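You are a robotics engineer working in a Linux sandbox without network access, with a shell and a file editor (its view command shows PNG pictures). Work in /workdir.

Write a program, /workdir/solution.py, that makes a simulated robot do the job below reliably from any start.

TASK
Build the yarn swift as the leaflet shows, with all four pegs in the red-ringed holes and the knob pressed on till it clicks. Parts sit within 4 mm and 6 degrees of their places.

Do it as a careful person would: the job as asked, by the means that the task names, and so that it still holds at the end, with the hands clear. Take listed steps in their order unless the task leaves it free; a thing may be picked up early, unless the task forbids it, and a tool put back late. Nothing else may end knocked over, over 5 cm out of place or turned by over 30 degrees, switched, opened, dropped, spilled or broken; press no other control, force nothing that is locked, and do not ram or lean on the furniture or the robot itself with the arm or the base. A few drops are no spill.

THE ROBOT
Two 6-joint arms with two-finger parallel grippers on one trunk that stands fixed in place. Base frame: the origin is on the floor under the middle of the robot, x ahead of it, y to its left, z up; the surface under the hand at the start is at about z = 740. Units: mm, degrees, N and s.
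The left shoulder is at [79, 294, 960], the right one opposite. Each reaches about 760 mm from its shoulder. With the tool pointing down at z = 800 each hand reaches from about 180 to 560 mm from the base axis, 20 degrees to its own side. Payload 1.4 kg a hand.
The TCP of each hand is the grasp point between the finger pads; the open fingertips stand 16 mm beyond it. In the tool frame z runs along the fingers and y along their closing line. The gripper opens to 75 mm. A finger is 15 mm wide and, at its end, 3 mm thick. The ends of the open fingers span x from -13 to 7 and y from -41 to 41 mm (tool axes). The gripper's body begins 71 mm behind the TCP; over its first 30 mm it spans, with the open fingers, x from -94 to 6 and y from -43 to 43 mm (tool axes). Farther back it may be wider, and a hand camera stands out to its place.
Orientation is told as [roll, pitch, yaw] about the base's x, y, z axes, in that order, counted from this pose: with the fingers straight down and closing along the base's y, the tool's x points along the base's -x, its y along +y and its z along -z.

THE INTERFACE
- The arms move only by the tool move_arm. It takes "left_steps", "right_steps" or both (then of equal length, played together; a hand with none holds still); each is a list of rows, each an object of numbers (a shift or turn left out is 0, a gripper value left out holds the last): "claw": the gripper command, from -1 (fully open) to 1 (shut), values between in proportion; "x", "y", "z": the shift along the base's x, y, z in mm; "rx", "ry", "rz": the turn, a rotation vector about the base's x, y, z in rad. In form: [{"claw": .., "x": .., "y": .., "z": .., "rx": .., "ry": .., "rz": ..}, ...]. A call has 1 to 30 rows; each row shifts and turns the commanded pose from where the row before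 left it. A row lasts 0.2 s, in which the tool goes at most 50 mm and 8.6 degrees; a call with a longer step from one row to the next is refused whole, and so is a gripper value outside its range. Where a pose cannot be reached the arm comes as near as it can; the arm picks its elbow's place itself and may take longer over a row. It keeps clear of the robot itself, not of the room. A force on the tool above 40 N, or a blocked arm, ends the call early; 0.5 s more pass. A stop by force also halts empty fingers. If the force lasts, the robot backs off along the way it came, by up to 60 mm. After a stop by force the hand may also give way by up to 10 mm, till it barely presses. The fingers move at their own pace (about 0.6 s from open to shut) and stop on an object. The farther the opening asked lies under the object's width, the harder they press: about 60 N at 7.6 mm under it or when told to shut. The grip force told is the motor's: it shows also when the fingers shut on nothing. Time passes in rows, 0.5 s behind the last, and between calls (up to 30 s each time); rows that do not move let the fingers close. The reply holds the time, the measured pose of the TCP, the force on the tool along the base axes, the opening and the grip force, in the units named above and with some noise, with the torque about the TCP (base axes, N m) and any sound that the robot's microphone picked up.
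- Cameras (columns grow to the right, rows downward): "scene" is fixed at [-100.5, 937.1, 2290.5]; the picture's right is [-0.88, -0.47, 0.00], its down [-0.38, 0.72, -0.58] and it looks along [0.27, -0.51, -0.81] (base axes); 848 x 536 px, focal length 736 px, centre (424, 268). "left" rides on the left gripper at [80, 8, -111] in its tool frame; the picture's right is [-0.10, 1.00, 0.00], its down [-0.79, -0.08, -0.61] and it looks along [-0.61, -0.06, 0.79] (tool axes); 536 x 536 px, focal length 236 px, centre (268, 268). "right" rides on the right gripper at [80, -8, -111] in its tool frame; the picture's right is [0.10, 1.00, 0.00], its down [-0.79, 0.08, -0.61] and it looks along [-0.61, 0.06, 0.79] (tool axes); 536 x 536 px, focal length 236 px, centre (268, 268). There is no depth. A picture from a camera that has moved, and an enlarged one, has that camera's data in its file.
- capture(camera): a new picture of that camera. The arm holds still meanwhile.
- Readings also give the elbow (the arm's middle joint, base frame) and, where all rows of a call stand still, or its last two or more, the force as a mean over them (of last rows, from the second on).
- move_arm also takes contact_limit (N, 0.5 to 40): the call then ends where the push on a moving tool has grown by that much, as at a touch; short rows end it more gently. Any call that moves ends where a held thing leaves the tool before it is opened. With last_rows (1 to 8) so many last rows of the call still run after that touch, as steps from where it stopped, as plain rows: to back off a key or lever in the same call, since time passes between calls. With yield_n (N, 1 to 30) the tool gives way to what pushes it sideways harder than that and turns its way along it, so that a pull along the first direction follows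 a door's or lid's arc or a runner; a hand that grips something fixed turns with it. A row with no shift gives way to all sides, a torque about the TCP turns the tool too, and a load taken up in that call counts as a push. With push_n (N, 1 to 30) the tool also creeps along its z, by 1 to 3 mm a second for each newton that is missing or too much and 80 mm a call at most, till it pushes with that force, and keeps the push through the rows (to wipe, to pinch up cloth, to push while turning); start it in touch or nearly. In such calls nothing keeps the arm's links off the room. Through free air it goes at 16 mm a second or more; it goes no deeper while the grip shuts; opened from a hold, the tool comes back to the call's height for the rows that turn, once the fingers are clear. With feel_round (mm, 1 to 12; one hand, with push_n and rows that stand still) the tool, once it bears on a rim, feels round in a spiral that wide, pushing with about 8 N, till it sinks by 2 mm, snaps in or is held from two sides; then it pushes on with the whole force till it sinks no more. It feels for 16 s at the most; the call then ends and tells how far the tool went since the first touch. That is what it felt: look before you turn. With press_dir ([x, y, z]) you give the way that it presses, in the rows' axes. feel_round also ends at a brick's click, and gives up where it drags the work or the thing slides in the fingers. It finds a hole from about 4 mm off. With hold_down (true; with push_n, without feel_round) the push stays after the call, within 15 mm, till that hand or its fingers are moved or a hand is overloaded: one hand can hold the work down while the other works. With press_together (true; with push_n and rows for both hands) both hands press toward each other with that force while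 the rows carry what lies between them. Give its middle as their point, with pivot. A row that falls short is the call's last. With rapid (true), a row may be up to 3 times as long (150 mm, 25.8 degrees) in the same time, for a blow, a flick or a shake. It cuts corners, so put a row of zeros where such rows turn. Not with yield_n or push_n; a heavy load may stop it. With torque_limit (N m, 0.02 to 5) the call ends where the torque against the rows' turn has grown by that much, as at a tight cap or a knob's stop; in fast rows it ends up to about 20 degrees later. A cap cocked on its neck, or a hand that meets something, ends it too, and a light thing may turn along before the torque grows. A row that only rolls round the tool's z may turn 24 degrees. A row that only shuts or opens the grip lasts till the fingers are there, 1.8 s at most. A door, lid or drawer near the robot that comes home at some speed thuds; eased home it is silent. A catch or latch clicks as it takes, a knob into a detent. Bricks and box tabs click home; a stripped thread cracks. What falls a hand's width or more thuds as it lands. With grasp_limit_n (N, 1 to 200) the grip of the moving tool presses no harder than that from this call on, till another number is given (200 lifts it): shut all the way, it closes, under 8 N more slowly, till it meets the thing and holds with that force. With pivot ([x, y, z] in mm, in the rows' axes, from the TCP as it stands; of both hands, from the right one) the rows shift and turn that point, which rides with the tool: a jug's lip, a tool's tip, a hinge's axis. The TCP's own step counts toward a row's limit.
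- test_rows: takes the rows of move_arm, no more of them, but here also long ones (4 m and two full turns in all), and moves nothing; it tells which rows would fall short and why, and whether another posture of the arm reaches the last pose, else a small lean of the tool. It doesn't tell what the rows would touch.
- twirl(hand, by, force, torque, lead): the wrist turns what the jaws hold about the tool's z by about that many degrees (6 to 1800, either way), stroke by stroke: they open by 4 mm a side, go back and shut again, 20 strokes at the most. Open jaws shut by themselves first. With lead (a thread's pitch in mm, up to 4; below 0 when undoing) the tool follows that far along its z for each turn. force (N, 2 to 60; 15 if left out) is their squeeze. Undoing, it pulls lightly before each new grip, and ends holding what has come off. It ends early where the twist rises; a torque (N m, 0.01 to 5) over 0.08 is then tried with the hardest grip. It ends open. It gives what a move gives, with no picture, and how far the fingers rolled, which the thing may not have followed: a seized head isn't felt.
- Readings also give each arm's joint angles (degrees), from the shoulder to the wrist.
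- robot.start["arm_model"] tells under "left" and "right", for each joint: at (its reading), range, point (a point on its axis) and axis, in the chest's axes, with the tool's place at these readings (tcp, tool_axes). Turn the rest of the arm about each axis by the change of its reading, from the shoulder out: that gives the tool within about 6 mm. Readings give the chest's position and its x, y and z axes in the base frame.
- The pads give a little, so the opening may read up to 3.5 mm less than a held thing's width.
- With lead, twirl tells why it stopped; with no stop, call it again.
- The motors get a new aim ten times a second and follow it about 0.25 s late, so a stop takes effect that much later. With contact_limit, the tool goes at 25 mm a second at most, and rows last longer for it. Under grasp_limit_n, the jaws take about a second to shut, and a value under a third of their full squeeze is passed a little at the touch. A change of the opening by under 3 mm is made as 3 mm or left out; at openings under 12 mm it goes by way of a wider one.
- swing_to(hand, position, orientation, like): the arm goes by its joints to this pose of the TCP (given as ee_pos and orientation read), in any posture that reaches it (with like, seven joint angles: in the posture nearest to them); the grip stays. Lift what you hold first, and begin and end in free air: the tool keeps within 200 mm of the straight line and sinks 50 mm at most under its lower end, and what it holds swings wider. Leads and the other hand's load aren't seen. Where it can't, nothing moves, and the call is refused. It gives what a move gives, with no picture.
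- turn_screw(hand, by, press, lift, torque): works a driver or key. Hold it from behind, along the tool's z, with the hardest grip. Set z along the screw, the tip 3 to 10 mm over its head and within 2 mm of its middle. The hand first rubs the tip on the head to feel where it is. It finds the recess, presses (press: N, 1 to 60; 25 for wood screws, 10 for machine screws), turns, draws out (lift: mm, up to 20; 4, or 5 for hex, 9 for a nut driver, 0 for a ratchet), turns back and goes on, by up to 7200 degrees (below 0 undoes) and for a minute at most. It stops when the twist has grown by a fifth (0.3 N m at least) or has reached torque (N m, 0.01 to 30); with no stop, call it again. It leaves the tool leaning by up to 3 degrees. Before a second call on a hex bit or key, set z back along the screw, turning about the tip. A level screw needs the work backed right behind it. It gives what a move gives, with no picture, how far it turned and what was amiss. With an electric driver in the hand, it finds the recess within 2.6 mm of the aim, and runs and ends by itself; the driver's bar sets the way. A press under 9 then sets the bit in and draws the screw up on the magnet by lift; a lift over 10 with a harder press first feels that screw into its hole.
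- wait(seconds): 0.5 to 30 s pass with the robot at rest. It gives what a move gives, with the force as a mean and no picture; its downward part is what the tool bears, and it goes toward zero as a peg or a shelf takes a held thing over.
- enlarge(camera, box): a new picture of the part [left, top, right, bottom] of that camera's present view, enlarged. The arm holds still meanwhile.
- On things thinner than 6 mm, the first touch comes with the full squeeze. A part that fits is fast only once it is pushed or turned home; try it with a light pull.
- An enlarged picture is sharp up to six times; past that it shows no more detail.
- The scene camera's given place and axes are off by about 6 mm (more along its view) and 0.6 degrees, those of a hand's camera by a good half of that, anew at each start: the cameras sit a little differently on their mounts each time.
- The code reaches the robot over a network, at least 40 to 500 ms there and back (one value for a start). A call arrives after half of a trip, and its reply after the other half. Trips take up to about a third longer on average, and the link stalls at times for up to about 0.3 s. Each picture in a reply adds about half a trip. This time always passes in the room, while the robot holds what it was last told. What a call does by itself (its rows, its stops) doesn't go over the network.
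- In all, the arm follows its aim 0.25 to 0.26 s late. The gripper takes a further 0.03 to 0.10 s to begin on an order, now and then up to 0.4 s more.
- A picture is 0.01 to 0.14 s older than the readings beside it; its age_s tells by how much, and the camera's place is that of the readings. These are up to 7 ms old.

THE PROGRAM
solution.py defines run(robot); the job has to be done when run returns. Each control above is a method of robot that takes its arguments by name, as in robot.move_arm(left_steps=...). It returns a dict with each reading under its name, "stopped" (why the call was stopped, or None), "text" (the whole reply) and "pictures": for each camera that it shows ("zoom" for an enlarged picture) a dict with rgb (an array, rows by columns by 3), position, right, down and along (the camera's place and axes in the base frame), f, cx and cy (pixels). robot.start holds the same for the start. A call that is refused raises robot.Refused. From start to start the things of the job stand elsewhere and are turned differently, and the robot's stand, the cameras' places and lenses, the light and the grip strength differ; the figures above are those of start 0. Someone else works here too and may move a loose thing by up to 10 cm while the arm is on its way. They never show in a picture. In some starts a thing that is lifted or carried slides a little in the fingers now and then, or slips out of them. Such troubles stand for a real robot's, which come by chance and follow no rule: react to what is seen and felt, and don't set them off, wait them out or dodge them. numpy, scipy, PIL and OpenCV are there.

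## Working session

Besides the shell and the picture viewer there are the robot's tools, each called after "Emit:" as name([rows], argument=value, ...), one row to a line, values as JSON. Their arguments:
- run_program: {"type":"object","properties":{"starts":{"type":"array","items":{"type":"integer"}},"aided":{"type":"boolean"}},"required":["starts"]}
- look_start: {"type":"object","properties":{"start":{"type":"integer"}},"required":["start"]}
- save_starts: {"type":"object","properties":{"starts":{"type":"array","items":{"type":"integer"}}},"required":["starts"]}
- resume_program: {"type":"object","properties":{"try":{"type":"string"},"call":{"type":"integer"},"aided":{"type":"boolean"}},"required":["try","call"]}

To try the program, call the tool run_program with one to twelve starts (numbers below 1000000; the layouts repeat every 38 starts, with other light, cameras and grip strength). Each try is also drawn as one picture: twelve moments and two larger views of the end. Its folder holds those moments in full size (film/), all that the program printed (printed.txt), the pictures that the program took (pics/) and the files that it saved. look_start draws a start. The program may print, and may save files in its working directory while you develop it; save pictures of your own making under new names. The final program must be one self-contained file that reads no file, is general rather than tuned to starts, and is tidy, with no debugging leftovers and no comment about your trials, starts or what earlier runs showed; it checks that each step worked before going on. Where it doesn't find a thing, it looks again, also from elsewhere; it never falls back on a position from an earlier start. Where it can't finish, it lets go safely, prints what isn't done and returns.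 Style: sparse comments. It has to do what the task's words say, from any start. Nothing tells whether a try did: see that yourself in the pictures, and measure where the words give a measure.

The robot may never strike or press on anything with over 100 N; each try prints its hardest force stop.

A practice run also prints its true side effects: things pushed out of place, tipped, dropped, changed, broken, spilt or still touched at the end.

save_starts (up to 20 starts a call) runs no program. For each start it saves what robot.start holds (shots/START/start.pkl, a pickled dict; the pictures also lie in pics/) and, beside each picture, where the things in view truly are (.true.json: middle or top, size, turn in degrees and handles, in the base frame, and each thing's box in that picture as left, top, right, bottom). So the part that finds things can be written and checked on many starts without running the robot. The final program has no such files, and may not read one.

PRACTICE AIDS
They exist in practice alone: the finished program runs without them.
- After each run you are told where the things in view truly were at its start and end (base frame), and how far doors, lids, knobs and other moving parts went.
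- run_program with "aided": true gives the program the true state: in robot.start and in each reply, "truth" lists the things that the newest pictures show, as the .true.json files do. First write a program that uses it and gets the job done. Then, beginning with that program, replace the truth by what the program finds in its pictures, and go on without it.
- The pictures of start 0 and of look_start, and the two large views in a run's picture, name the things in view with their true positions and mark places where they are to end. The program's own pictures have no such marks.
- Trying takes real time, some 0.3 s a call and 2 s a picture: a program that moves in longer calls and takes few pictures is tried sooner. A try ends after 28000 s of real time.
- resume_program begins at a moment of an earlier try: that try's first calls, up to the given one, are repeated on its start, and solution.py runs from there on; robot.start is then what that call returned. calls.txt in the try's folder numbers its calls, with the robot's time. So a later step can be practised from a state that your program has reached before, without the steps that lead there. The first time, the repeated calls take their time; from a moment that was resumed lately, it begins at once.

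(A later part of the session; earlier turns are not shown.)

```bash
cd /workdir && ls && cat build.sh && wc -l src/*
```

```text
build.sh
cal.pkl
caldata.pkl
calfit.pkl
dev.py
dev_rec.py
e1.py
e2.py
e3.py
e4.py
ed.py
ex1.py
ex10.py
ex2.py
ex3.py
ex4.py
ex5.py
ex6.py
ex7.py
ex8.py
ex9.py
ex_base.py
grid.py
keep_018.py
kin.py
layouts.pkl
lg.sh
mont.py
mounts.pkl
o1.txt
o2.txt
old
pics
runs
sh.py
shots
solution.py
src
src_018
start0
t1.py
t10.py
t11.py
t12.py
t13.py
t14.py
t15.py
t16.py
t17.py
t18.py
t19.py
t2.py
t20.py
t21.py
t22.py
t23.py
t24.py
t25.py
t26.py
t27.py
t28.py
t29.py
t3.py
t30.py
t31.py
t32.py
t33.py
t34.py
t35.py
t36.py
t37.py
t38.py
t39.py
t4.py
t40.py
t41.py
t42.py
t43.py
t44.py
t45.py
t46.py
t47.py
t48.py
t49.py
t5.py
t50.py
t51.py
t52.py
t53.py
t54.py
t55.py
t56.py
t57.py
t58.py
t59.py
t6.py
t60.py
t61.py
t62.py
t63.py
t64.py
t65.py
t66.py
t67.py
t68.py
t69.py
t7.py
t70.py
t71.py
t72.py
t73.py
t74.py
t75.py
t76.py
t77.py
t78.py
t79.py
t8.py
t80.py
t9.py
tr.py
views.pkl
#!/bin/bash
# build.sh [experiment file]
cd /workdir
if [ -n "$1" ]; then cat src/[0-8]*.py dev_rec.py $1 > solution.py; else cat src/*.py > solution.py; fi
python -c "import ast;ast.parse(open('solution.py').read())" && wc -l solution.py
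   100 src/10_geom.py
   171 src/20_kin.py
   120 src/30_grid.py
   198 src/40_shapes.py
   112 src/45_find.py
   282 src/50_arm.py
   363 src/60_plan.py
   247 src/70_hands.py
   308 src/80_fit.py
   215 src/85_job.py
     8 src/90_run.py
  2124 total
```

```bash
cd /workdir && cat src/70_hands.py
```

```text
IN_BLOCK = dict(zip(STANDING, ((-100, 0, 7), (-50, 0, 7), (50, 0, 7), (100, 0, 7), (0, 0, 5))))
UPRIGHT = np.array([2, 2, .1, 1, 1, 1])
# x, y to the hand's own side, yaw and lean of the tool, high over the table
PARKED = (250, 500, 35, 0)
SURVEYS = (((330, 430, 15, 0), (470, 410, -10, 12), (440, 120, -20, 12), (330, 130, -45, 0)),
           ((330, 560, 45, 0), (540, 300, 10, 15), (400, 260, -60, 0), (300, 30, -25, -10)))
GOOD, FAIR = .66, .48


class Lost(Failed):
    def __init__(self, name):
        super().__init__(f'the {name} is not where it was')


def in_frame(spread, M):
    """The information matrix of spreads that are given along the axes of M."""
    R = np.kron(np.eye(2), M[:3, :3])
    return R @ np.diag((np.array(spread) * ([1] * 3 + [DEG] * 3)) ** -2.) @ R.T


def framing(name, M):
    """The point and the span for an enlarged picture of the part."""
    size = SHAPES[name].size
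    return (apply(M, UP * size[2] * .4), 170) if SHAPES[name].round else (None, None)


def around(name, M):
    """Poses to start a search from, the nearest first."""
    shifts = np.r_[np.zeros((1, 3)), circle(6) * 6, circle(12) * 12]
    return [shifted(M, d) @ flat(0, 0, 0, turn) for d in shifts for turn in ((0,) if SHAPES[name].round else (0, 4, -4))]


class Hands(Planner):
    """Looks at parts, takes them, carries them and lets them go."""

    def solids(self, *without):
        return [placed(s, M) for n, M in self.things.items() if n not in without for s in SHAPES[n].solids]

    def high_pose(self, arm, x, y, yaw, lean):
        side = 1 if arm.hand == 'left' else -1
        return inv(self.rig.cal.board()) @ tool_pose((x, side * y, 968 + 25 * (ARMS[1] in self.done)), side * yaw, lean)

    def look_around(self, places):
        """Pictures from above by each empty hand."""
        views = []
        for arm in self.rig.arms.values():
            self.park(arm)
        for arm in (a for a in self.rig.arms.values() if not a.holds):
            own, first = [], not self.rig.cal.views[arm.hand]
            for place in places:
                self.fly(arm, self.high_pose(arm, *place))
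                own.append(arm.look())
                dbg('survey', own[-1], located=own[-1].info is not None)
            located = [view for view in own if view.info is not None]
            if first:
                arm.find_fingers(own)
                self.find_board(arm, located)
            self.park(arm)
            views += located
        return views

    def find_board(self, arm, views):
        """The grid repeats, so the board's outline has to tell which of its squares the views show."""
        if not views:
            raise Failed('cannot find the board')
        middle = Survey(views).board_middle()
        dbg('middle', None, middle=middle)
        self.rig.cal.recentre(arm.hand, middle)
        arm.fix = np.zeros(6)
        for view in views:
            view.C = shifted(view.C, -middle)
            view.screens = arm.screens(view.C)

    def fly(self, arm, goal):
        if self.things:
            self.travel(arm, goal)
        else:
            arm.move(goal, speed=200)

    def travel(self, arm, goal, opening=None):
        up, over, down = self.route(arm, goal, opening)
        if norm(gap(arm.tool(up[-1]), arm.tool())[:3]) > 12:
            arm.follow(up[1:], 130)
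        arm.follow(np.r_[over, down], 190, opening)

    def park(self, arm):
        goal = self.high_pose(arm, *PARKED)
        if norm(gap(goal, arm.tool())[:3]) > 40:
            self.fly(arm, goal)

    def make_way(self, arm):
        for other in self.rig.arms.values():
            if other is not arm:
                self.park(other)

    def measure(self, name, views, spread, start=None, reach=2.5):
        start = self.things[name] if start is None else start
        return fit(SHAPES[name], start, spread, views, self.solids(name), reach)

    def search(self, name, views, spread, starts):
        """The fit from the first start, or, if that is poor, the best one in the newest view from any start."""
        best = self.measure(name, views, spread, starts[0], 3)
        for start in starts:
            if best.support > GOOD or best.count < 12:
                break
            found = self.measure(name, views[-1:], spread, start, 4)
            if found.support > best.support + .04 and found.count > 20:
                best = found
        return best

    def expected(self, name):
        """Where a loose part should be, and how free it is there."""
        M = self.things[name]
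        floor = IN_BLOCK[name][2] if name in STANDING else ground(M[:3, 3])
        if tilt_of(M) > 1.5 + 2 * (name in STANDING) or abs(M[2, 3] - floor) > 2.5:
            return M, FREE
        return levelled(M, floor), UPRIGHT if name in STANDING else LEVEL

    def update_loose(self, name, views):
        M, spread = self.expected(name)
        found = self.search(name, views, spread, around(name, M))
        if found.support < GOOD and name not in STANDING:
            found = aslant(SHAPES[name], found, views, self.solids(name))
        dbg('loose ' + name, views[-1], found, moved=gap(found.M, M) * [1, 1, 1, 57, 57, 57])
        if found.support < FAIR or found.count < 25:
            raise Lost(name)
        self.things[name] = found.M

    def update_held(self, arm, view):
        """Measures how the part sits in the fingers, in which it may have slid or turned."""
        name, T = arm.holds, view.C @ inv(arm.eye)
        M = self.things[name] = T @ arm.grip
        found = self.measure(name, [view], in_frame([.7, .2, .2, .3, 1, .3], T), reach=1.5)
        best, count = found.support + .035, found.count
        for drop, turn in itertools.product((0, 5, 11, -5), (0, -6, 6, -13, 13, -22, 22)):
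            start = nudged(M, np.r_[-UP * drop, T[:3, 1] * turn * DEG], apply(T, UP * 10))
            slid = self.measure(name, [view], in_frame([3, .3, 3, .4, 4, .4], T), start, 3.)
            moved = gap(slid.M, M)
            score = slid.support - .008 * norm(moved[3:]) / DEG - .012 * max(moved[2], 0)
            if score > best and slid.count > .6 * count:
                best, found = score, slid
            if found.support > GOOD:
                break
        dbg('held ' + name, view, found, moved=gap(inv(T) @ found.M, arm.grip) * [1, 1, 1, 57, 57, 57])
        self.things[name], arm.grip = found.M, inv(T) @ found.M

    def sight(self, arm):
        if arm.opening < grip_width(arm.holds) - 5:
            raise Failed(f'the {arm.holds} has slipped out')
        view = arm.look(*framing(arm.holds, shifted(arm.held(), -UP * 20)))
        self.update_held(arm, view)
        return view

    def take(self, name, target):
        plan = self.plan(name, target) or self.plan(name, target, margin=0)
        if plan is None:
            raise Failed(f'no hand can take the {name}')
        arm, grip, tilt = plan.arm, inv(self.things[name]) @ plan.pick, tilt_of(self.things[name])
        dbg('take ' + name, None, hand=arm.hand, cost=plan.cost, roll=plan.roll)
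        self.make_way(arm)
        above = apply(self.things[name], UP * SHAPES[name].size[2])[2] - plan.pick[2, 3] + 20
        self.travel(arm, shifted(plan.pick, UP * (above + 16)), grip_width(name) + 14 + 4 * (name in PEGS) + abs(plan.roll) / 3)
        arm.rest()
        views = [arm.look(*framing(name, self.things[name]))]
        self.update_loose(name, views)
        if abs(tilt_of(self.things[name]) - tilt) > 6:
            raise Lost(name)
        goal = self.things[name] @ grip
        dbg('over', None, err=gap(arm.tool(), goal) * [1, 1, 1, 57, 57, 57])
        arm.move(shifted(goal, UP * (above + 3)), speed=55)
        arm.settle(shifted(goal, UP * (above + 3)), 3.5, 2)
        arm.move(goal, speed=55)
        allowed = [2.5, 1.8, 4] if name in STANDING else [2.5, 4, 2] if SHAPES[name].round else [6, 4, 2.5]
        for attempt in range(4):
            views.append(arm.look(*framing(name, self.things[name])))
            self.update_loose(name, views[-2:])
            goal = self.things[name] @ grip
            miss = gap(inv(goal) @ arm.tool(), np.eye(4))
            dbg('at grip', None, miss=miss * [1, 1, 1, 57, 57, 57])
            if (np.abs(miss) < np.array(allowed + [.035, .035, .05]) * (1 + attempt / 3)).all():
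                break
            arm.settle(goal, 1.3, 2)
        else:
            raise Failed(f'the hand does not get round the {name}')
        arm.claw(0)
        dbg('shut', None, opening=arm.opening)
        if not -4.5 < arm.opening - grip_width(name) < 3:
            raise Failed(f'the fingers missed the {name}')
        view = arm.look(*framing(name, self.things[name]))
        closing = arm.tool()[:3, 1]
        centred = shifted(self.things[name] @ rolled(name, plan.roll), closing * (closing @ gap(arm.tool(), goal)[:3]))
        found = self.measure(name, [view], [2, 2, .15 + abs(plan.roll) / 6, 1, 1, 2], centred, 3)
        dbg('gripped', view, found, moved=gap(found.M, self.things[name]) * [1, 1, 1, 57, 57, 57], grip=(inv(arm.tool()) @ found.M)[:3, 3])
        arm.holds, arm.grip = name, inv(arm.tool()) @ found.M
        arm.move(shifted(arm.tool(), UP * 28), speed=45, free=False)
        return arm

    def holding(self, name, target):
        """The arm that holds the part so that it can go to target. Whatever else is held is put aside first."""
        for arm in self.rig.arms.values():
            if arm.holds and (arm.holds != name or not self.plan(name, target)):
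                self.put_aside(arm)
        return self.holder(name) or self.take(name, target)

    def put_aside(self, arm, for_good=False):
        self.set_down(arm, self.free_spot(arm.holds, levelled(self.things[FEET[0]], 0), self.things, for_good))

    def facing(self, arm, target):
        """The like turn of target at which the hand holds the part best."""
        name = arm.holds
        cost = self.pose_costs(arm, name, inv(arm.grip)[None], target, self.things, True, -2)[1]
        if not np.isfinite(cost.min()):
            raise Failed(f'the hand cannot bring the {name} to its place')
        return spins(name)[cost[:, 0].argmin()]

    def carry(self, arm, M):
        self.make_way(arm)
        self.travel(arm, M @ inv(arm.grip))
        arm.rest()
        return self.sight(arm)

    def bring(self, arm, M, speed=40, free=True):
        arm.move(M @ inv(arm.grip), speed=speed, free=free)

    def let_go(self, arm):
        name, self.things[arm.holds], arm.holds = arm.holds, arm.held(), None
        arm.relax()
        arm.claw(grip_width(name) + 11 + 4 * (name in PEGS))
        top = apply(self.things[name], UP * SHAPES[name].size[2])[2]
        arm.move(shifted(arm.tool(), UP * (top + 32 - arm.tool()[2, 3])), speed=60)

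    def set_down(self, arm, spot):
        name, goal = arm.holds, spot @ self.facing(arm, spot)
        self.carry(arm, shifted(goal, UP * 22))
        for extra in (1.5, 5):
            self.bring(arm, shifted(goal, -UP * extra), free=False)
            dbg('lowered', None, miss=gap(arm.held(), goal) * [1, 1, 1, 57, 57, 57])
            if arm.held()[2, 3] < goal[2, 3] + 2:
                break
        self.let_go(arm)
        self.things[name] = levelled(self.things[name], goal[2, 3])
        self.update_loose(name, [arm.look(*framing(name, self.things[name]))])

    def shift(self, name, spot):
        self.set_down(self.holding(name, spot), spot)
```

```bash
cd /workdir && cat src/80_fit.py
```

```text
THREADED = ('riser', 'ring') + ARMS
SHOULDER, STUB_TOP = 78., 89.
ARM_PLAY = np.array([1, 1, .3, 1.5, 1.5, 2])
ARM_DIP = 10.  # an arm gives way by so much at a red hole before the swift begins to tip
KNOB_RESTS = 3.


class Aim:
    """How a held part is to pass its rims when the shoulder alone lets it down, which is the arm's most exact motion."""

    def __init__(self, arm, goal, rim):
        self.goal, self.R, self.round = goal, goal[:3, :3], SHAPES[arm.holds].round
        J = arm.lever(goal[:3, 3])[:, 1]
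        self.axis, self.pivot = J[3:], goal[:3, 3] + np.cross(J[3:], J[:3])
        self.top = self.last = goal[2, 3] + rim
        self.points, self.heights = np.zeros((2, 3)), [self.top] * 2
        if arm.holds == 'upper foot':
            # The notches meet one way at full height and the other way at half height. The foot is tilted so that
            # the walls which the shoulder's arc moves towards the lower foot enter first and guide the rest.
            drift = -J[:3] @ self.R[:, :2] / J[2]
            second = np.abs(drift).argmax()
            self.last -= rim / 2
            self.points[1 - second, second] = (19, -19)[second] * np.sign(drift[second])
            self.points[second, 2] = rim / 2 * second
            self.heights = self.top - rim / 2 * np.array([1 - second, 0])
            dip = np.clip(drift / .15, -1, 1) * np.where(np.arange(2) == second, 3.8, 2.5) * DEG
            # The guiding wall turns the lower foot as it pushes it, which a twist allows for.
            self.second, self.twist = second, .3 * np.clip(drift / .06, -1, 1).prod()
            self.R = rz(self.twist * (1 + 10 * np.abs(drift).min())) @ self.R @ rot([-dip[1], -dip[0], 0])

    def turned_to(self, M, z):
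        for _ in range(3):
            angle = (z - M[2, 3]) / np.cross(self.axis, M[:3, 3] - self.pivot)[2]
            M = nudged(M, np.r_[0, 0, 0, self.axis * angle], self.pivot)
        return M

    def error(self, M):
        """The shift and turn that a part at M lacks."""
        shift = 0
        for axis, point, z in zip(self.goal[:3, :2].T, self.points, self.heights):
            at_rim = self.turned_to(M @ flat(*point), z)[:3, 3]
            shift = shift + axis * (axis @ (self.goal[:3, 3] - at_rim))
        return np.r_[shift[:2], 0 if self.round else wrap(yaw_of(self.R) - yaw_of(self.turned_to(M, self.last)), 180) * DEG]

    def lesson(self, M):
        """What the aim of a foot that has stopped at M lacked for that rim: along x and y of its place, and in yaw."""
        shift = self.error(M)[:2] @ self.goal[:2, :2]
        if M[2, 3] > self.last + 7:
            return np.r_[shift * (np.arange(2) != self.second), 0]
        return np.r_[shift * (np.arange(2) == self.second), self.twist - wrap(yaw_of(M) - yaw_of(self.goal), 180)]

    def hover(self):
        M = pose(self.R, (*self.goal[:2, 3], self.last))
        return self.turned_to(shifted(M, self.error(M) * [1, 1, 0]), self.top + 5.5)


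class Fitter(Hands):
    """Puts parts on the swift."""

    def update_stand(self, views):
        """Measures the feet, and moves along what is built on them."""
        name = FEET[FEET[1] in self.done]
        before = levelled(self.things[name], 0)
        found = self.search(name, views, LEVEL, around(name, before))
        dbg('stand', views[-1], found, moved=gap(found.M, before) * [1, 1, 1, 57, 57, 57])
        if found.support >= FAIR and found.count >= 40:
            self.move_along(self.done, levelled(found.M, 0) @ inv(before))
        elif found.count >= 100 or ARMS[0] not in self.done:
            raise Lost(name)

    def move_along(self, names, change):
        for name in names:
            self.things[name] = change @ self.things[name]

    def update_spindle(self, views):
        """Measures the spindle, which may lean in its hole."""
        upright = self.seat('spindle')[0]
        leans = np.r_[np.zeros((1, 3)), circle(6) * .9, circle(12) * 1.8] * DEG
        starts = [self.things['spindle']] + [nudged(upright, np.r_[0, 0, 0, lean], apply(upright, UP * 10)) for lean in leans]
        found = best_fit(self.measure('spindle', views, [.3, .3, .1, .4, .4, 1], M, 1.5) for M in starts)
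        dbg('spindle', views[-1], found, top=apply(inv(upright) @ found.M, UP * 89))
        if found.support > FAIR and found.count > 25:
            self.things['spindle'] = found.M

    def update_arms(self, name, views, swing=14):
        """Measures an arm, which may have swung round the spindle or dipped, and moves along what it bears."""
        before = self.things[name]
        level = flat(*apply(self.things['spindle'], UP * 67)[:2], SEATS[name][0], yaw_of(before))
        turns = sorted(np.arange(-swing, swing + 1, 1.75), key=abs)
        starts = [level @ pose(rot([0, dip * DEG, turn * DEG])) for turn in turns for dip in (0, -2.5, 2.5)]
        found = self.search(name, views, ARM_PLAY, [pose(before[:3, :3], level[:3, 3])] + starts)
        dbg('arms ' + name, views[-1], found, moved=gap(found.M, before) * [1, 1, 1, 57, 57, 57], z=found.M[2, 3], tilt=tilt_of(found.M))
        if found.support < FAIR + .05:
            raise Lost(name)
        self.move_along([n for n in self.done if n in ARMS + PEGS], found.M @ inv(before))

    def hole(self, name, side):
        return pose(rz(yaw_of(self.things[name])), apply(self.things[name], (side * RED_HOLE, 0, PEG_SEAT)))

    def seat(self, name):
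        """Where the part belongs, by the parts that bear it, and how far above that it meets the first tight rim."""
        t = self.things
        if name == 'upper foot':
            return levelled(t['lower foot'], 0) @ flat(0, 0, 0, 90), 24.
        if name == 'spindle':
            return levelled(t['upper foot'], SEATS[name][0]), 24 - SEATS[name][0]
        if name in PEGS:
            return self.hole(*self.holes[name]), 18 - PEG_SEAT
        z, turn = SEATS[name]
        if name == 'upper arm':
            return levelled(t['lower arm'], z) @ flat(0, 0, 0, 90), 18.
        x, y, rim = apply(t['spindle'], UP * (STUB_TOP if name == 'knob' else SHOULDER))
        return flat(x, y, z, yaw_of(t['lower foot']) + turn), rim - z

    def update_support(self, name, views, afresh=False):
        if name in PEGS:
            self.update_arms(self.holes[name][0], views)
            return
        self.update_stand(views)
        if afresh and 'spindle' in self.done:
            self.update_spindle(views)
        if name == 'upper arm':
            self.update_arms('lower arm', views)

    def hover(self, arm, aim):
        """Brings the part to a little above the rim, near its place; tells whether it was there already."""
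        for attempt in range(5):
            M, goal = arm.held(), aim.hover()
            miss = norm(aim.error(M)[:2])
            tilt = norm(gap(aim.turned_to(M, goal[2, 3]), goal)[3:5]) / DEG
            dbg('hover', None, error=aim.error(M) * [1, 1, 57], height=M[2, 3] - aim.top, tilt=tilt)
            if 2.5 < M[2, 3] - aim.top < 9.5 and miss < 4 and tilt < 1.4:
                break
            if M[2, 3] < aim.top + 1 and attempt:
                goal = aim.turned_to(goal, goal[2, 3] + 2 * attempt)
            change = arm.joints(goal @ inv(arm.grip)) - arm.q
            arm.slide(change, np.abs(change) * np.maximum(norm(arm.lever(M[:3, 3])[:3], axis=0), 170) > 1.3)
        return attempt == 0

    def trim(self, arm, aim, within):
        """Works the wrist's joints till the part is aimed."""
        free = 2 if aim.round else 3
        for _ in range(7):
            M = arm.held()
            error, J = aim.error(M), arm.lever(M[:3, 3])
            A = np.r_[J[:2] - np.outer(J[:2, 1], J[2]) / J[2, 1], J[5:]][:, 3:]
            change = np.zeros(6)
            change[3:3 + free] = np.linalg.solve(A[:free, :free], error[:free])
            effect = np.abs(change[3:] * np.r_[norm(A[:2, :2], axis=0), 50])
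            dbg('trim', None, error=error * [1, 1, 57], height=M[2, 3] - aim.top, change=change[3:] / DEG, trail=arm.trail[3:] / DEG)
            if (effect < within).all() or not 1.5 < M[2, 3] - aim.top < 12:
                return
            arm.nudge(change, np.r_[0, 0, 0, effect > .8 * within])

    def align(self, arm, spin, offset):
        name, views = arm.holds, []
        within = np.array({'upper foot': [.45, .22, .2], 'upper arm': [.4, .3, .4]}.get(name, [.6] * 3 if name in STANDING else [.4] * 3))
        for k in range(6):
            views = views[-1:] + [self.sight(arm)]
            self.update_support(name, views)
            goal, rim = self.seat(name)
            aim = Aim(arm, goal @ spin @ flat(*offset[:2], 0, offset[2]), rim)
            if self.hover(arm, aim):
                error = aim.error(arm.held())
                outward = unit(np.cross(UP, aim.axis))[:2]
                parts = np.abs([error[:2] @ outward, error[:2] @ aim.axis[:2], 50 * error[2]])
                if (parts < within * (1.4 + .15 * k)).all():
                    dbg('aligned', None, parts=parts)
                    break
            self.trim(arm, aim, within)
        return aim

    def sink(self, arm, z, then=None):
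        """Moves the part to height z by the shoulder alone, then straight on to a place if one is given."""
        M = arm.held()
        change = np.eye(6)[1] * (z - M[2, 3]) / arm.lever(M[:3, 3])[2, 1]
        aims = [arm.q + change * s + arm.lead(np.sign(change)) for s in (0, .35, .7, 1, 1, 1)]
        if then is not None:
            onward = arm.joints(shifted(arm.tool(), then - M[:3, 3])) - arm.q - change
            way = np.clip(onward / (.25 * DEG), -1, 1)
            aims += [arm.q + change + onward * s + arm.lead(way) for s in (.3, .65, 1, 1)]
        arm.send(aims)

    def offset_from_seat(self, arm, spin):
        name = arm.holds
        self.update_support(name, [self.sight(arm)])
        goal, rim = self.seat(name)
        miss = gap(arm.held(), goal @ spin)
        dbg('DEPTH ' + name, None, rim=rim, miss=miss * [1, 1, 1, 57, 57, 57], own=miss[:3] @ (goal @ spin)[:3, :2])
        return goal @ spin, miss[:3]

    def rub(self, arm, goal, miss, count):
        """Slides a part that rests on a rim round the spindle towards its place, its free side dipped so that it catches."""
        way, dipped = unit(-miss * [1, 1, 0]), -1
        if arm.holds == 'upper arm' and miss[2] < 10.4:
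            along = goal[:3, :2].T @ way
            axis = int(abs(along[1]) > abs(along[0])) ^ (count == 3)
            way, dipped = goal[:3, axis] * np.sign(along[axis]), (-1, 1)[axis]
        R, point = rot(np.cross(UP, way) * dipped * 2.5 * DEG) @ goal[:3, :3], arm.held()[:3, 3]
        dbg('rub', None, way=way[:2], count=count)
        arm.rub(pose(R, point - UP * (6 + count)) @ inv(arm.grip), point, way, norm(miss[:2]) + 1.5, 1 + .6 * count)

    def lower(self, arm, spin, aim):
        """Works the aimed part down to its seat; tells whether it got there."""
        name, rim = arm.holds, aim.top - aim.goal[2, 3]
        rests = KNOB_RESTS * (name == 'knob')
        if aim.last < aim.top:
            self.sink(arm, aim.top - 5.5)
            if self.offset_from_seat(arm, spin)[1][2] > rim - 2:
                return False
            self.sink(arm, aim.last - 7.5)
        else:
            self.sink(arm, aim.top - 3, np.r_[aim.goal[:2, 3], aim.top - 7])
        goal, miss = self.offset_from_seat(arm, spin)
        before, stalls = aim.last - goal[2, 3] + .5, 0
        while miss[2] > rests + 2 + (name in PEGS):
            entered = miss[2] < rim - 1.5
            stalled = miss[2] > before - 2
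            stalls += stalled
            if name in PEGS and goal[2, 3] < SEATS[ARMS[0]][0] + PEG_SEAT - ARM_DIP:
                return False
            if stalled and (name in THREADED[:3] or name == 'upper arm' and entered) and stalls < 7:
                self.rub(arm, goal, miss, stalls - 1)
            elif not stalled or entered and stalls < 4 and name != 'upper foot':
                depth = miss[2] - rests + 2 - (name in PEGS) + 2.5 * stalls * stalled if entered else miss[2] - rim + 7
                self.bring(arm, shifted(goal, UP * (miss[2] - depth)), free=False)
            else:
                return False
            before = miss[2]
            goal, miss = self.offset_from_seat(arm, spin)
        return True

    def press(self, arm, spin):
        """Presses the knob harder and harder till it clicks."""
        for force in (10, 14, 18, 22, 26, 30):
            M = arm.held()
            q = arm.joints(pose(self.seat('knob')[0][:3, :3] @ spin[:3, :3], M[:3, 3] - UP * 3) @ inv(arm.grip))
            last = q + arm.lead(np.clip((q - arm.q) / (.25 * DEG), -1, 1)) + arm.strain(M[:3, 3], -UP * force)
            reply = arm.send([arm.aim + (last - arm.aim) * s for s in (.2, .4, .6, .8, 1, 1, 1)])
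            self.clicked = any('heard' in line and ('snap' in line or 'click' in line) for line in reply['text'].splitlines())
            dbg('press', None, f=force, clicked=self.clicked, force=reply[arm.hand + '_contact_force'], z=arm.held()[2, 3])
            if self.clicked or norm(arm.held()[:2, 3] - M[:2, 3]) > 8:
                break
        arm.relax()
        return self.clicked

    def approach(self, arm, spin):
        """Looks at the part and its place from well above, and threads it over the spindle's stub if it goes there."""
        name = arm.holds
        self.update_support(name, [self.sight(arm)], True)
        goal, rim = self.seat(name)
        if name in THREADED[:3]:
            over = shifted(goal @ spin, UP * (rim + STUB_TOP - SHOULDER + 6))
            self.bring(arm, over, 55)
            self.sight(arm)
            arm.settle(over @ inv(arm.grip), 1.3, 3)
        self.bring(arm, Aim(arm, goal @ spin, rim).hover())

    def fit_in(self, name):
        arm = self.holding(name, self.seat(name)[0])
        goal, rim = self.seat(name)
        spin, room = self.facing(arm, goal), 50 if name in THREADED + ('knob',) else 22
        self.make_way(arm)
        self.travel(arm, shifted(goal @ spin, UP * (rim + room)) @ inv(arm.grip))
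        offset = np.zeros(3)
        for attempt in range(12):
            dbg('TRIAL ' + name, None)
            arm.rest()
            self.approach(arm, spin)
            scatter = .3 * max(attempt - 1, 0) if name in STANDING + ('knob',) else .35 * (attempt > 2)
            aim = self.align(arm, spin, offset + rz(attempt * 135.)[:, 0] * scatter)
            if self.lower(arm, spin, aim) and (name != 'knob' or self.press(arm, spin)):
                break
            if name == 'upper foot':
                lacked = Aim(arm, self.seat(name)[0] @ spin, rim).lesson(arm.held())
                offset = np.clip(offset + np.clip(lacked, -1, 1) * [.45, .45, .7], -1, 1)
                dbg('lesson', None, lacked=lacked, offset=offset)
                self.sink(arm, aim.top + 12)
            else:
                goal = self.seat(name)[0] @ spin
                self.bring(arm, shifted(goal, UP * (aim.top + .6 * room - goal[2, 3])), 45, free=False)
        else:
            raise Failed(f'the {name} does not go in')
        self.let_go(arm)
        self.things[name] = self.seat(name)[0] @ spin
        views = [arm.look(*framing(name, self.things[name]))]
        self.update_support(name, views)
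        if not self.at_seat(name, views):
            raise Failed(f'the {name} is not seated')
        self.done.append(name)
        if name in THREADED[:3]:
            self.update_spindle([arm.look(apply(self.things['spindle'], UP * SHOULDER), 150)])

    def at_seat(self, name, views):
        """Measures a part that should be in its place, and tells whether it is."""
        seat = self.seat(name)[0]
        seat = seat @ flat(0, 0, 0, np.round((yaw_of(self.things[name]) - yaw_of(seat)) / 180) * 180)
        turns = (0, -2, 2, -4, 4, -6, 6) if name in ARMS else (0,)
        starts = [seat @ flat(0, 0, up, turn) for up in (0, 4, 9) for turn in turns]
        found = self.search(name, views, [1, 1, 1.2, 1.5, 1.5, 2], starts)
        miss = gap(found.M, seat)
        dbg('built ' + name, views[-1], found, miss=miss * [1, 1, 1, 57, 57, 57])
        if found.support < FAIR:
            return False
        self.things[name] = found.M
        return norm(miss[:2]) < 3.5 and miss[2] < 3 and tilt_of(found.M) < 6
```

```bash
cd /workdir && cat src/85_job.py src/90_run.py ex8.py ex10.py dev_rec.py
```

```text
@contextlib.contextmanager
def told():
    """Prints a trouble and goes on."""
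    try:
        yield
    except Failed as trouble:
        print('Trouble:', trouble)


class Builder(Fitter):
    def __init__(self, robot):
        super().__init__(Rig(robot, flat(430, 20, 746)))
        self.site, self.holes, self.clicked = None, {}, False

    def take_stock(self):
        """Looks at everything from above, and from more places if something is missing."""
        views = []
        for places in SURVEYS:
            views += self.look_around(places)
            missing = self.identify(Survey(views, [placed(box((0, -230, 0), (10, 270, 310)), LEAFLET)]))
            dbg('STOCK', None, missing=str(missing), done=len(self.done))
            if not missing:
                return
        raise Failed('cannot find the ' + ', the '.join(missing))

    def identify(self, survey):
        """Brings the places of all things up to date; returns those that were not found."""
        if FEET[1] in self.done:
            self.find_swift(survey)
        else:
            self.done.clear()
        loose = [n for n in ('block',) + ARMS + FEET + ('riser', 'ring', 'knob') + STANDING if n not in self.done and not self.holder(n)]
        for name in loose:
            if name in self.things:
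                M, spread = self.expected(name)
                found = self.measure(name, survey.views, spread, M, 4)
                dbg('still ' + name, None, found)
                self.things[name] = found.M
                if found.support < .55:
                    del self.things[name]
        for name in loose:
            if name not in self.things:
                M = self.find_in_block(name, survey.views) if name in STANDING else survey.find(name, self.things)
                if M is not None:
                    self.things[name] = M
        return [name for name in loose if name not in self.things]

    def find_in_block(self, name, views):
        if 'block' not in self.things:
            return None
        places = [levelled(self.things['block'], 0) @ flat(*IN_BLOCK[n]) for n in STANDING if SHAPES[n] is SHAPES[name]]
        for M in sorted(places, key=lambda M: -M[1, 3]):
            if all(norm(M[:2, 3] - self.things[n][:2, 3]) > 20 for n in STANDING if n in self.things):
                found = self.measure(name, views, UPRIGHT, M, 3)
                dbg('in block ' + name, None, found)
                if found.support > .4:
                    return found.M
        return None

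    def find_swift(self, survey):
        """Measures what is built, and whether the pegs and the part that was put on last are seated."""
        views, before = survey.views, self.things[FEET[1]]
        found = self.measure(FEET[1], views, LEVEL, levelled(before, 0), 4)
        others = {n: M for n, M in self.things.items() if n not in self.done}
        for M in survey.candidates('dark', SHAPES[FEET[1]].size, others, 3) if found.support < .55 else ():
            start = flat(*M[:2, 3], 0, yaw_of(before) + wrap(yaw_of(M) - yaw_of(before), 90))
            found = best_fit([found, survey.settled(FEET[1], start, [])])
        dbg('swift', None, found, moved=gap(found.M, before) * [1, 1, 1, 57, 57, 57])
        self.move_along(self.done, levelled(found.M, 0) @ inv(levelled(before, 0)))
        self.things[FEET[0]] = self.measure(FEET[0], views, LEVEL, levelled(self.things[FEET[0]], 0), 3).M
        for name in (n for n in ARMS if n in self.done):
            self.find_arm(name, views)
        for name in [n for n in self.done if n in PEGS] + [n for n in self.remaining()[:1] if not self.holder(n)]:
            if name in self.things and (name not in PEGS or name in self.holes):
                was = self.things[name]
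                near = norm(was[:2, 3] - self.seat(name)[0][:2, 3]) < 30
                self.done = [n for n in self.done if n != name]
                if near and self.at_seat(name, views) and (name != 'knob' or self.clicked):
                    self.done.append(name)

    def find_arm(self, name, views):
        before = self.things[name]
        level = flat(*self.things['spindle'][:2, 3], SEATS[name][0], yaw_of(before))
        best = self.measure(name, views, ARM_PLAY, level, 4)
        for turn in sorted(np.arange(-44, 45, 2), key=abs):
            if best.support > GOOD:
                break
            best = best_fit([best, self.measure(name, views, ARM_PLAY, level @ flat(0, 0, 0, turn), 4)])
        dbg('find arm', None, best, moved=gap(best.M, before) * [1, 1, 1, 57, 57, 57])
        borne = [n for n in self.done if n in PEGS and self.holes[n][0] == name]
        self.move_along([name] + borne + list(ARMS[1:]) * (name == ARMS[0] and ARMS[1] in self.done), best.M @ inv(before))

    def remaining(self):
        return [name for name in STEPS if name not in self.done]

    def make_room(self):
        """Settles where the swift stands, and moves aside what is in the way."""
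        site = levelled(self.things[FEET[0]], 0)
        if not self.done and self.site is not None and norm(gap(site, self.site) * [1, 1, 0, 0, 0, 170]) < 20:
            self.done.append(FEET[0])
        site, moves = (site, self.clearing(site)) if self.done else self.choose_site()
        dbg('SITE', None, at=site[:2, 3], yaw=yaw_of(site), moves=str([n for n, _ in moves]))
        for name, spot in moves:
            self.shift(name, spot)
        self.done, self.site = self.done or [FEET[0]], levelled(self.things[FEET[0]], 0)

    def fit_peg(self, peg):
        """Fills the farthest free red hole, with whichever peg gets there best, if need be by way of another hole."""
        taken, near = [self.holes[n] for n in self.done if n in PEGS], self.things['block'][:2, 3] - [400, 0]
        free = sorted(((a, s) for a in ARMS for s in (1, -1) if (a, s) not in taken), key=lambda h: -norm(self.hole(*h)[:2, 3] - near))
        loose = [peg] if self.holder(peg) else [n for n in PEGS if n not in self.done]
        plans = {n: self.plan(n, self.hole(*free[0])) for n in loose}
        best = min(loose, key=lambda n: (plans[n].cost if plans[n] else 99) - self.things[n][1, 3] / 40)
        self.things[peg], self.things[best] = self.things[best], self.things[peg]
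        if not plans[best]:
            k = self.relay(peg, self.hole(*free[0]), [self.hole(*h) for h in free[1:]], self.things)
            dbg('RELAY', None, k=k)
            if k is None:
                raise Failed('no hand can bring a peg to the far hole')
            self.holes[peg] = free[1 + k]
            self.fit_in(peg)
            self.done.remove(peg)
        self.holes[peg] = free[0]
        self.fit_in(peg)

    def skew(self):
        """By how much the arms are turned from their place over the feet."""
        return np.mean([wrap(yaw_of(self.things[n]) - yaw_of(self.things[FEET[0]]) - SEATS[n][1], 180)
                        for n in ARMS if n in self.done])

    def turn_arms(self, skew):
        for _ in range(4):
            if abs(skew - self.skew()) > 2:
                self.swing(self.skew() + np.clip(skew - self.skew(), -25, 25))

    def swing(self, skew):
        """Takes an arm loosely between the fingers and swings it round the spindle."""
        arm, name, grip = self.plan_swing(skew - self.skew())
        dbg('SWING', None, turn=skew - self.skew(), hand=arm.hand, name=name, x=grip[0, 3])
        self.make_way(arm)
        self.travel(arm, shifted(self.things[name] @ grip, UP * 45), 52)
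        arm.rest()
        self.update_arms(name, [arm.look()])
        start = self.things[name] @ grip
        arm.move(shifted(start, UP * 28), start, speed=50)
        self.update_arms(name, [arm.look()])
        arm.settle(self.things[name] @ grip, 2.5, 2)
        arm.claw(36)
        for _ in range(3):
            self.update_arms(name, [arm.look()])
            turn = skew - self.skew()
            dbg('skew', None, skew=self.skew())
            if abs(turn) < 1.2:
                break
            arm.move(*[self.swung(turn * s)[name] @ grip for s in (.25, .5, .75, 1)], speed=25, free=False)
            self.things = self.swung(turn)
        arm.claw(52)
        arm.move(shifted(arm.tool(), UP * 45), speed=50)

    def fit_part(self, name):
        if name in PEGS:
            self.fit_peg(name)
            return
        if ARMS[0] in self.done and not self.holder(name):
            self.turn_arms(self.skew() + self.uncovering(name))
        self.fit_in(name)

    def build(self):
        """Goes through the leaflet's steps, and takes stock again after any trouble and at the end."""
        troubles = []
        for _ in range(12):
            try:
                self.take_stock()
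                if not self.remaining() and abs(self.skew()) < 3:
                    return True
                self.make_room()
                for name in self.remaining():
                    self.fit_part(name)
                self.turn_arms(0)
            except Failed as trouble:
                print('Trouble:', trouble)
                dbg('TROUBLE', None, e=str(trouble))
                self.back_off(shun=not isinstance(trouble, Lost) or str(trouble) in troubles)
                troubles.append(str(trouble))
        return False

    def back_off(self, shun):
        """Frees the hands from whatever they touch; with shun, later plans avoid the pose in which a hand failed."""
        for arm in self.rig.arms.values():
            name = arm.holds
            if name and arm.opening < grip_width(name) - 5:
                del self.things[name]
                arm.holds = None
            with told():
                arm.relax()
                if arm.tool()[2, 3] < 190:
                    arm.shunned += [arm.tool()] * shun
                    if not arm.holds:
                        arm.claw(min(arm.opening + 10, 75))
                    arm.move(shifted(arm.tool(), UP * min(70, 205 - arm.tool()[2, 3])), speed=50, free=False)
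                arm.rest()
            if arm.holds:
                self.things[name] = arm.held()

    def give_up(self):
        """Sets down what the hands hold, takes them away and tells what is not done."""
        for arm in self.rig.arms.values():
            with told():
                if arm.holds:
                    self.put_aside(arm, for_good=True)
            with told():
                self.park(arm)
        print('Not done:', ', '.join(self.remaining()) or 'turning the arms to their place over the feet')


def run(robot):
    job = Builder(robot)
    if job.build():
        print('The swift is built.')
    else:
        job.give_up()


def run(robot):
    robot = Recorder(robot)
    job = robot.job = Builder(robot)
    try:
        if job.build():
            print('The swift is built.')
        else:
            job.give_up()
    except Exception:
        print(traceback.format_exc()[-900:])
    finally:
        print('calls', len(robot.log), 'time', robot.log[-1][2].get('time'), 'cpu %.0f' % time.process_time())
        robot.save()


def run(robot):
    robot = Recorder(robot)
    job = robot.job = Builder(robot)
    try:
        job.take_stock()
        job.make_room()
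        B = job.rig.cal.board()
        seats = job.layout(job.site)
        if (B @ job.things['upper arm'])[0, 3] < 256:
            victim = 'upper arm'
            M = job.things[victim]
            spot = levelled(shifted(M, apply(inv(B), (224, -190, 746)) - M[:3, 3]), 0)
        else:
            victim = 'knob'
            spots = [levelled(seats[n] @ flat(s * 140, 0), 0) for n in ARMS for s in (1, -1)]
            spots = [M for M in spots if job.plan('knob', M) and clearance(M[None], part_balls('knob'), job.prisms(job.things, 'knob'))[0] > 20]
            spot = min(spots, key=lambda M: M[0, 3])
        print('victim', victim, (B @ spot)[:3, 3])
        job.shift(victim, spot)
        way = job.in_the_way
        job.in_the_way = lambda site, things: [n for n in way(site, things) if n != victim]
        if job.build():
            print('The swift is built.')
        else:
            job.give_up()
    except Exception:
        print(traceback.format_exc()[-900:])
    finally:
        print('calls', len(robot.log), 'time', robot.log[-1][2].get('time'), 'cpu %.0f' % time.process_time())
        robot.save()

import pickle, copy, traceback, time
REC=None
class Recorder:
    def __init__(s, robot):
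        global REC; REC=s
        s.robot=robot; s.start=robot.start; s.Refused=robot.Refused; s.log=[]; s.notes=[]; s.job=None; s.lines=[]
        s.log.append(('start',{},s.strip(robot.start)))
    def strip(s,r):
        r=dict(r)
        if len(s.log)>1 and not r.get('pictures'): r.pop('truth',None)
        r['pictures']={c:{k:v for k,v in p.items() if k!='rgb'} for c,p in r.get('pictures',{}).items()}
        return r
    def __getattr__(s,name):
        def f(**k):
            t=time.time();r=getattr(s.robot,name)(**k); s.log.append((name,k,dict(s.strip(r),wall=(t,time.time(),time.process_time()))))
            for p in r.get('pictures',{}).values(): p['call']=len(s.log)-1
            if r['stopped'] or 'heard' in r['text'] or 'out of reach' in r['text']: dbg('!!',None,text=" | ".join(l for l in r["text"].splitlines() if not l.startswith(("left_","right_","time","chest")))[:200])
            return r
        return f
    def save(s):
        pickle.dump((s.log,s.notes),open('rec.pkl','wb'));open('dbg.txt','w').write('\n'.join(s.lines)+'\n')
def dbg(tag,view=None,found=None,**k):
    if REC is None: return
    def f(v):
        if isinstance(v,list) and v and isinstance(v[0],str): return str(v)
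        if isinstance(v,(np.ndarray,list)): return '['+' '.join('%.2f'%x for x in np.ravel(v))+']'
        return '%.2f'%v if isinstance(v,(float,np.floating)) else str(v)
    n=dict(tag=tag,call=len(REC.log)-1,k=k)
    s='%d %s'%(n['call'],tag)
    n['time']=REC.log[-1][2].get('time')
    if view is not None: n['view']=(view.picture.get('call'),view.C.copy(),view.info,view.screens);s+=' v%s%s'%(view.picture.get('call'),'' if view.info is not None else '(noloc)')
    if found is not None:
        n['M']=found.M;s+=' sup %.2f/%d'%(found.support,found.count)
        if found.marks: m=found.marks[-1];n['marks']=(m['view'].picture.get('call'),m['view'].project(apply(found.M,m['X'])).astype('f4'),m['weight'].astype('f2'))
    if REC.job is not None:
        j=REC.job;n['things']=dict(j.things);n['state']=(list(j.done),j.rig.cal.guess.copy(),j.rig.cal.x.copy(),{h:(a.q.copy(),a.aim.copy(),np.r_[a.bias,a.stick],a.eye,a.holds,a.grip) for h,a in j.rig.arms.items()})
    REC.notes.append(n);REC.lines.append(s+' '+' '.join(a+'='+f(v) for a,v in k.items()))
NAMES={'lower swift foot':'lower foot','upper swift foot':'upper foot','swift spindle':'spindle','swift riser':'riser','bearing ring':'ring','lower swift arm':'lower arm','upper swift arm':'upper arm','swift knob':'knob','peg block':'block'}
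def from_truth(job,tr):
    b=[t for t in tr if 'board' in t['name']][0];Bt=flat(*b['centre'][:2],746,b['yaw']+90)
    mid=np.round(apply(inv(job.rig.cal.board()),Bt[:3,3])/50)*[50,50,0];things={};pegs=list(PEGS)
    for t in tr:
        n=pegs.pop(0) if t['name']=='swift peg' else NAMES.get(t['name'])
        if n: things[n]=inv(Bt)@flat(*t['centre'][:2],t['centre'][2]-t['size'][2]/2,t['yaw'])
    return mid,things
```

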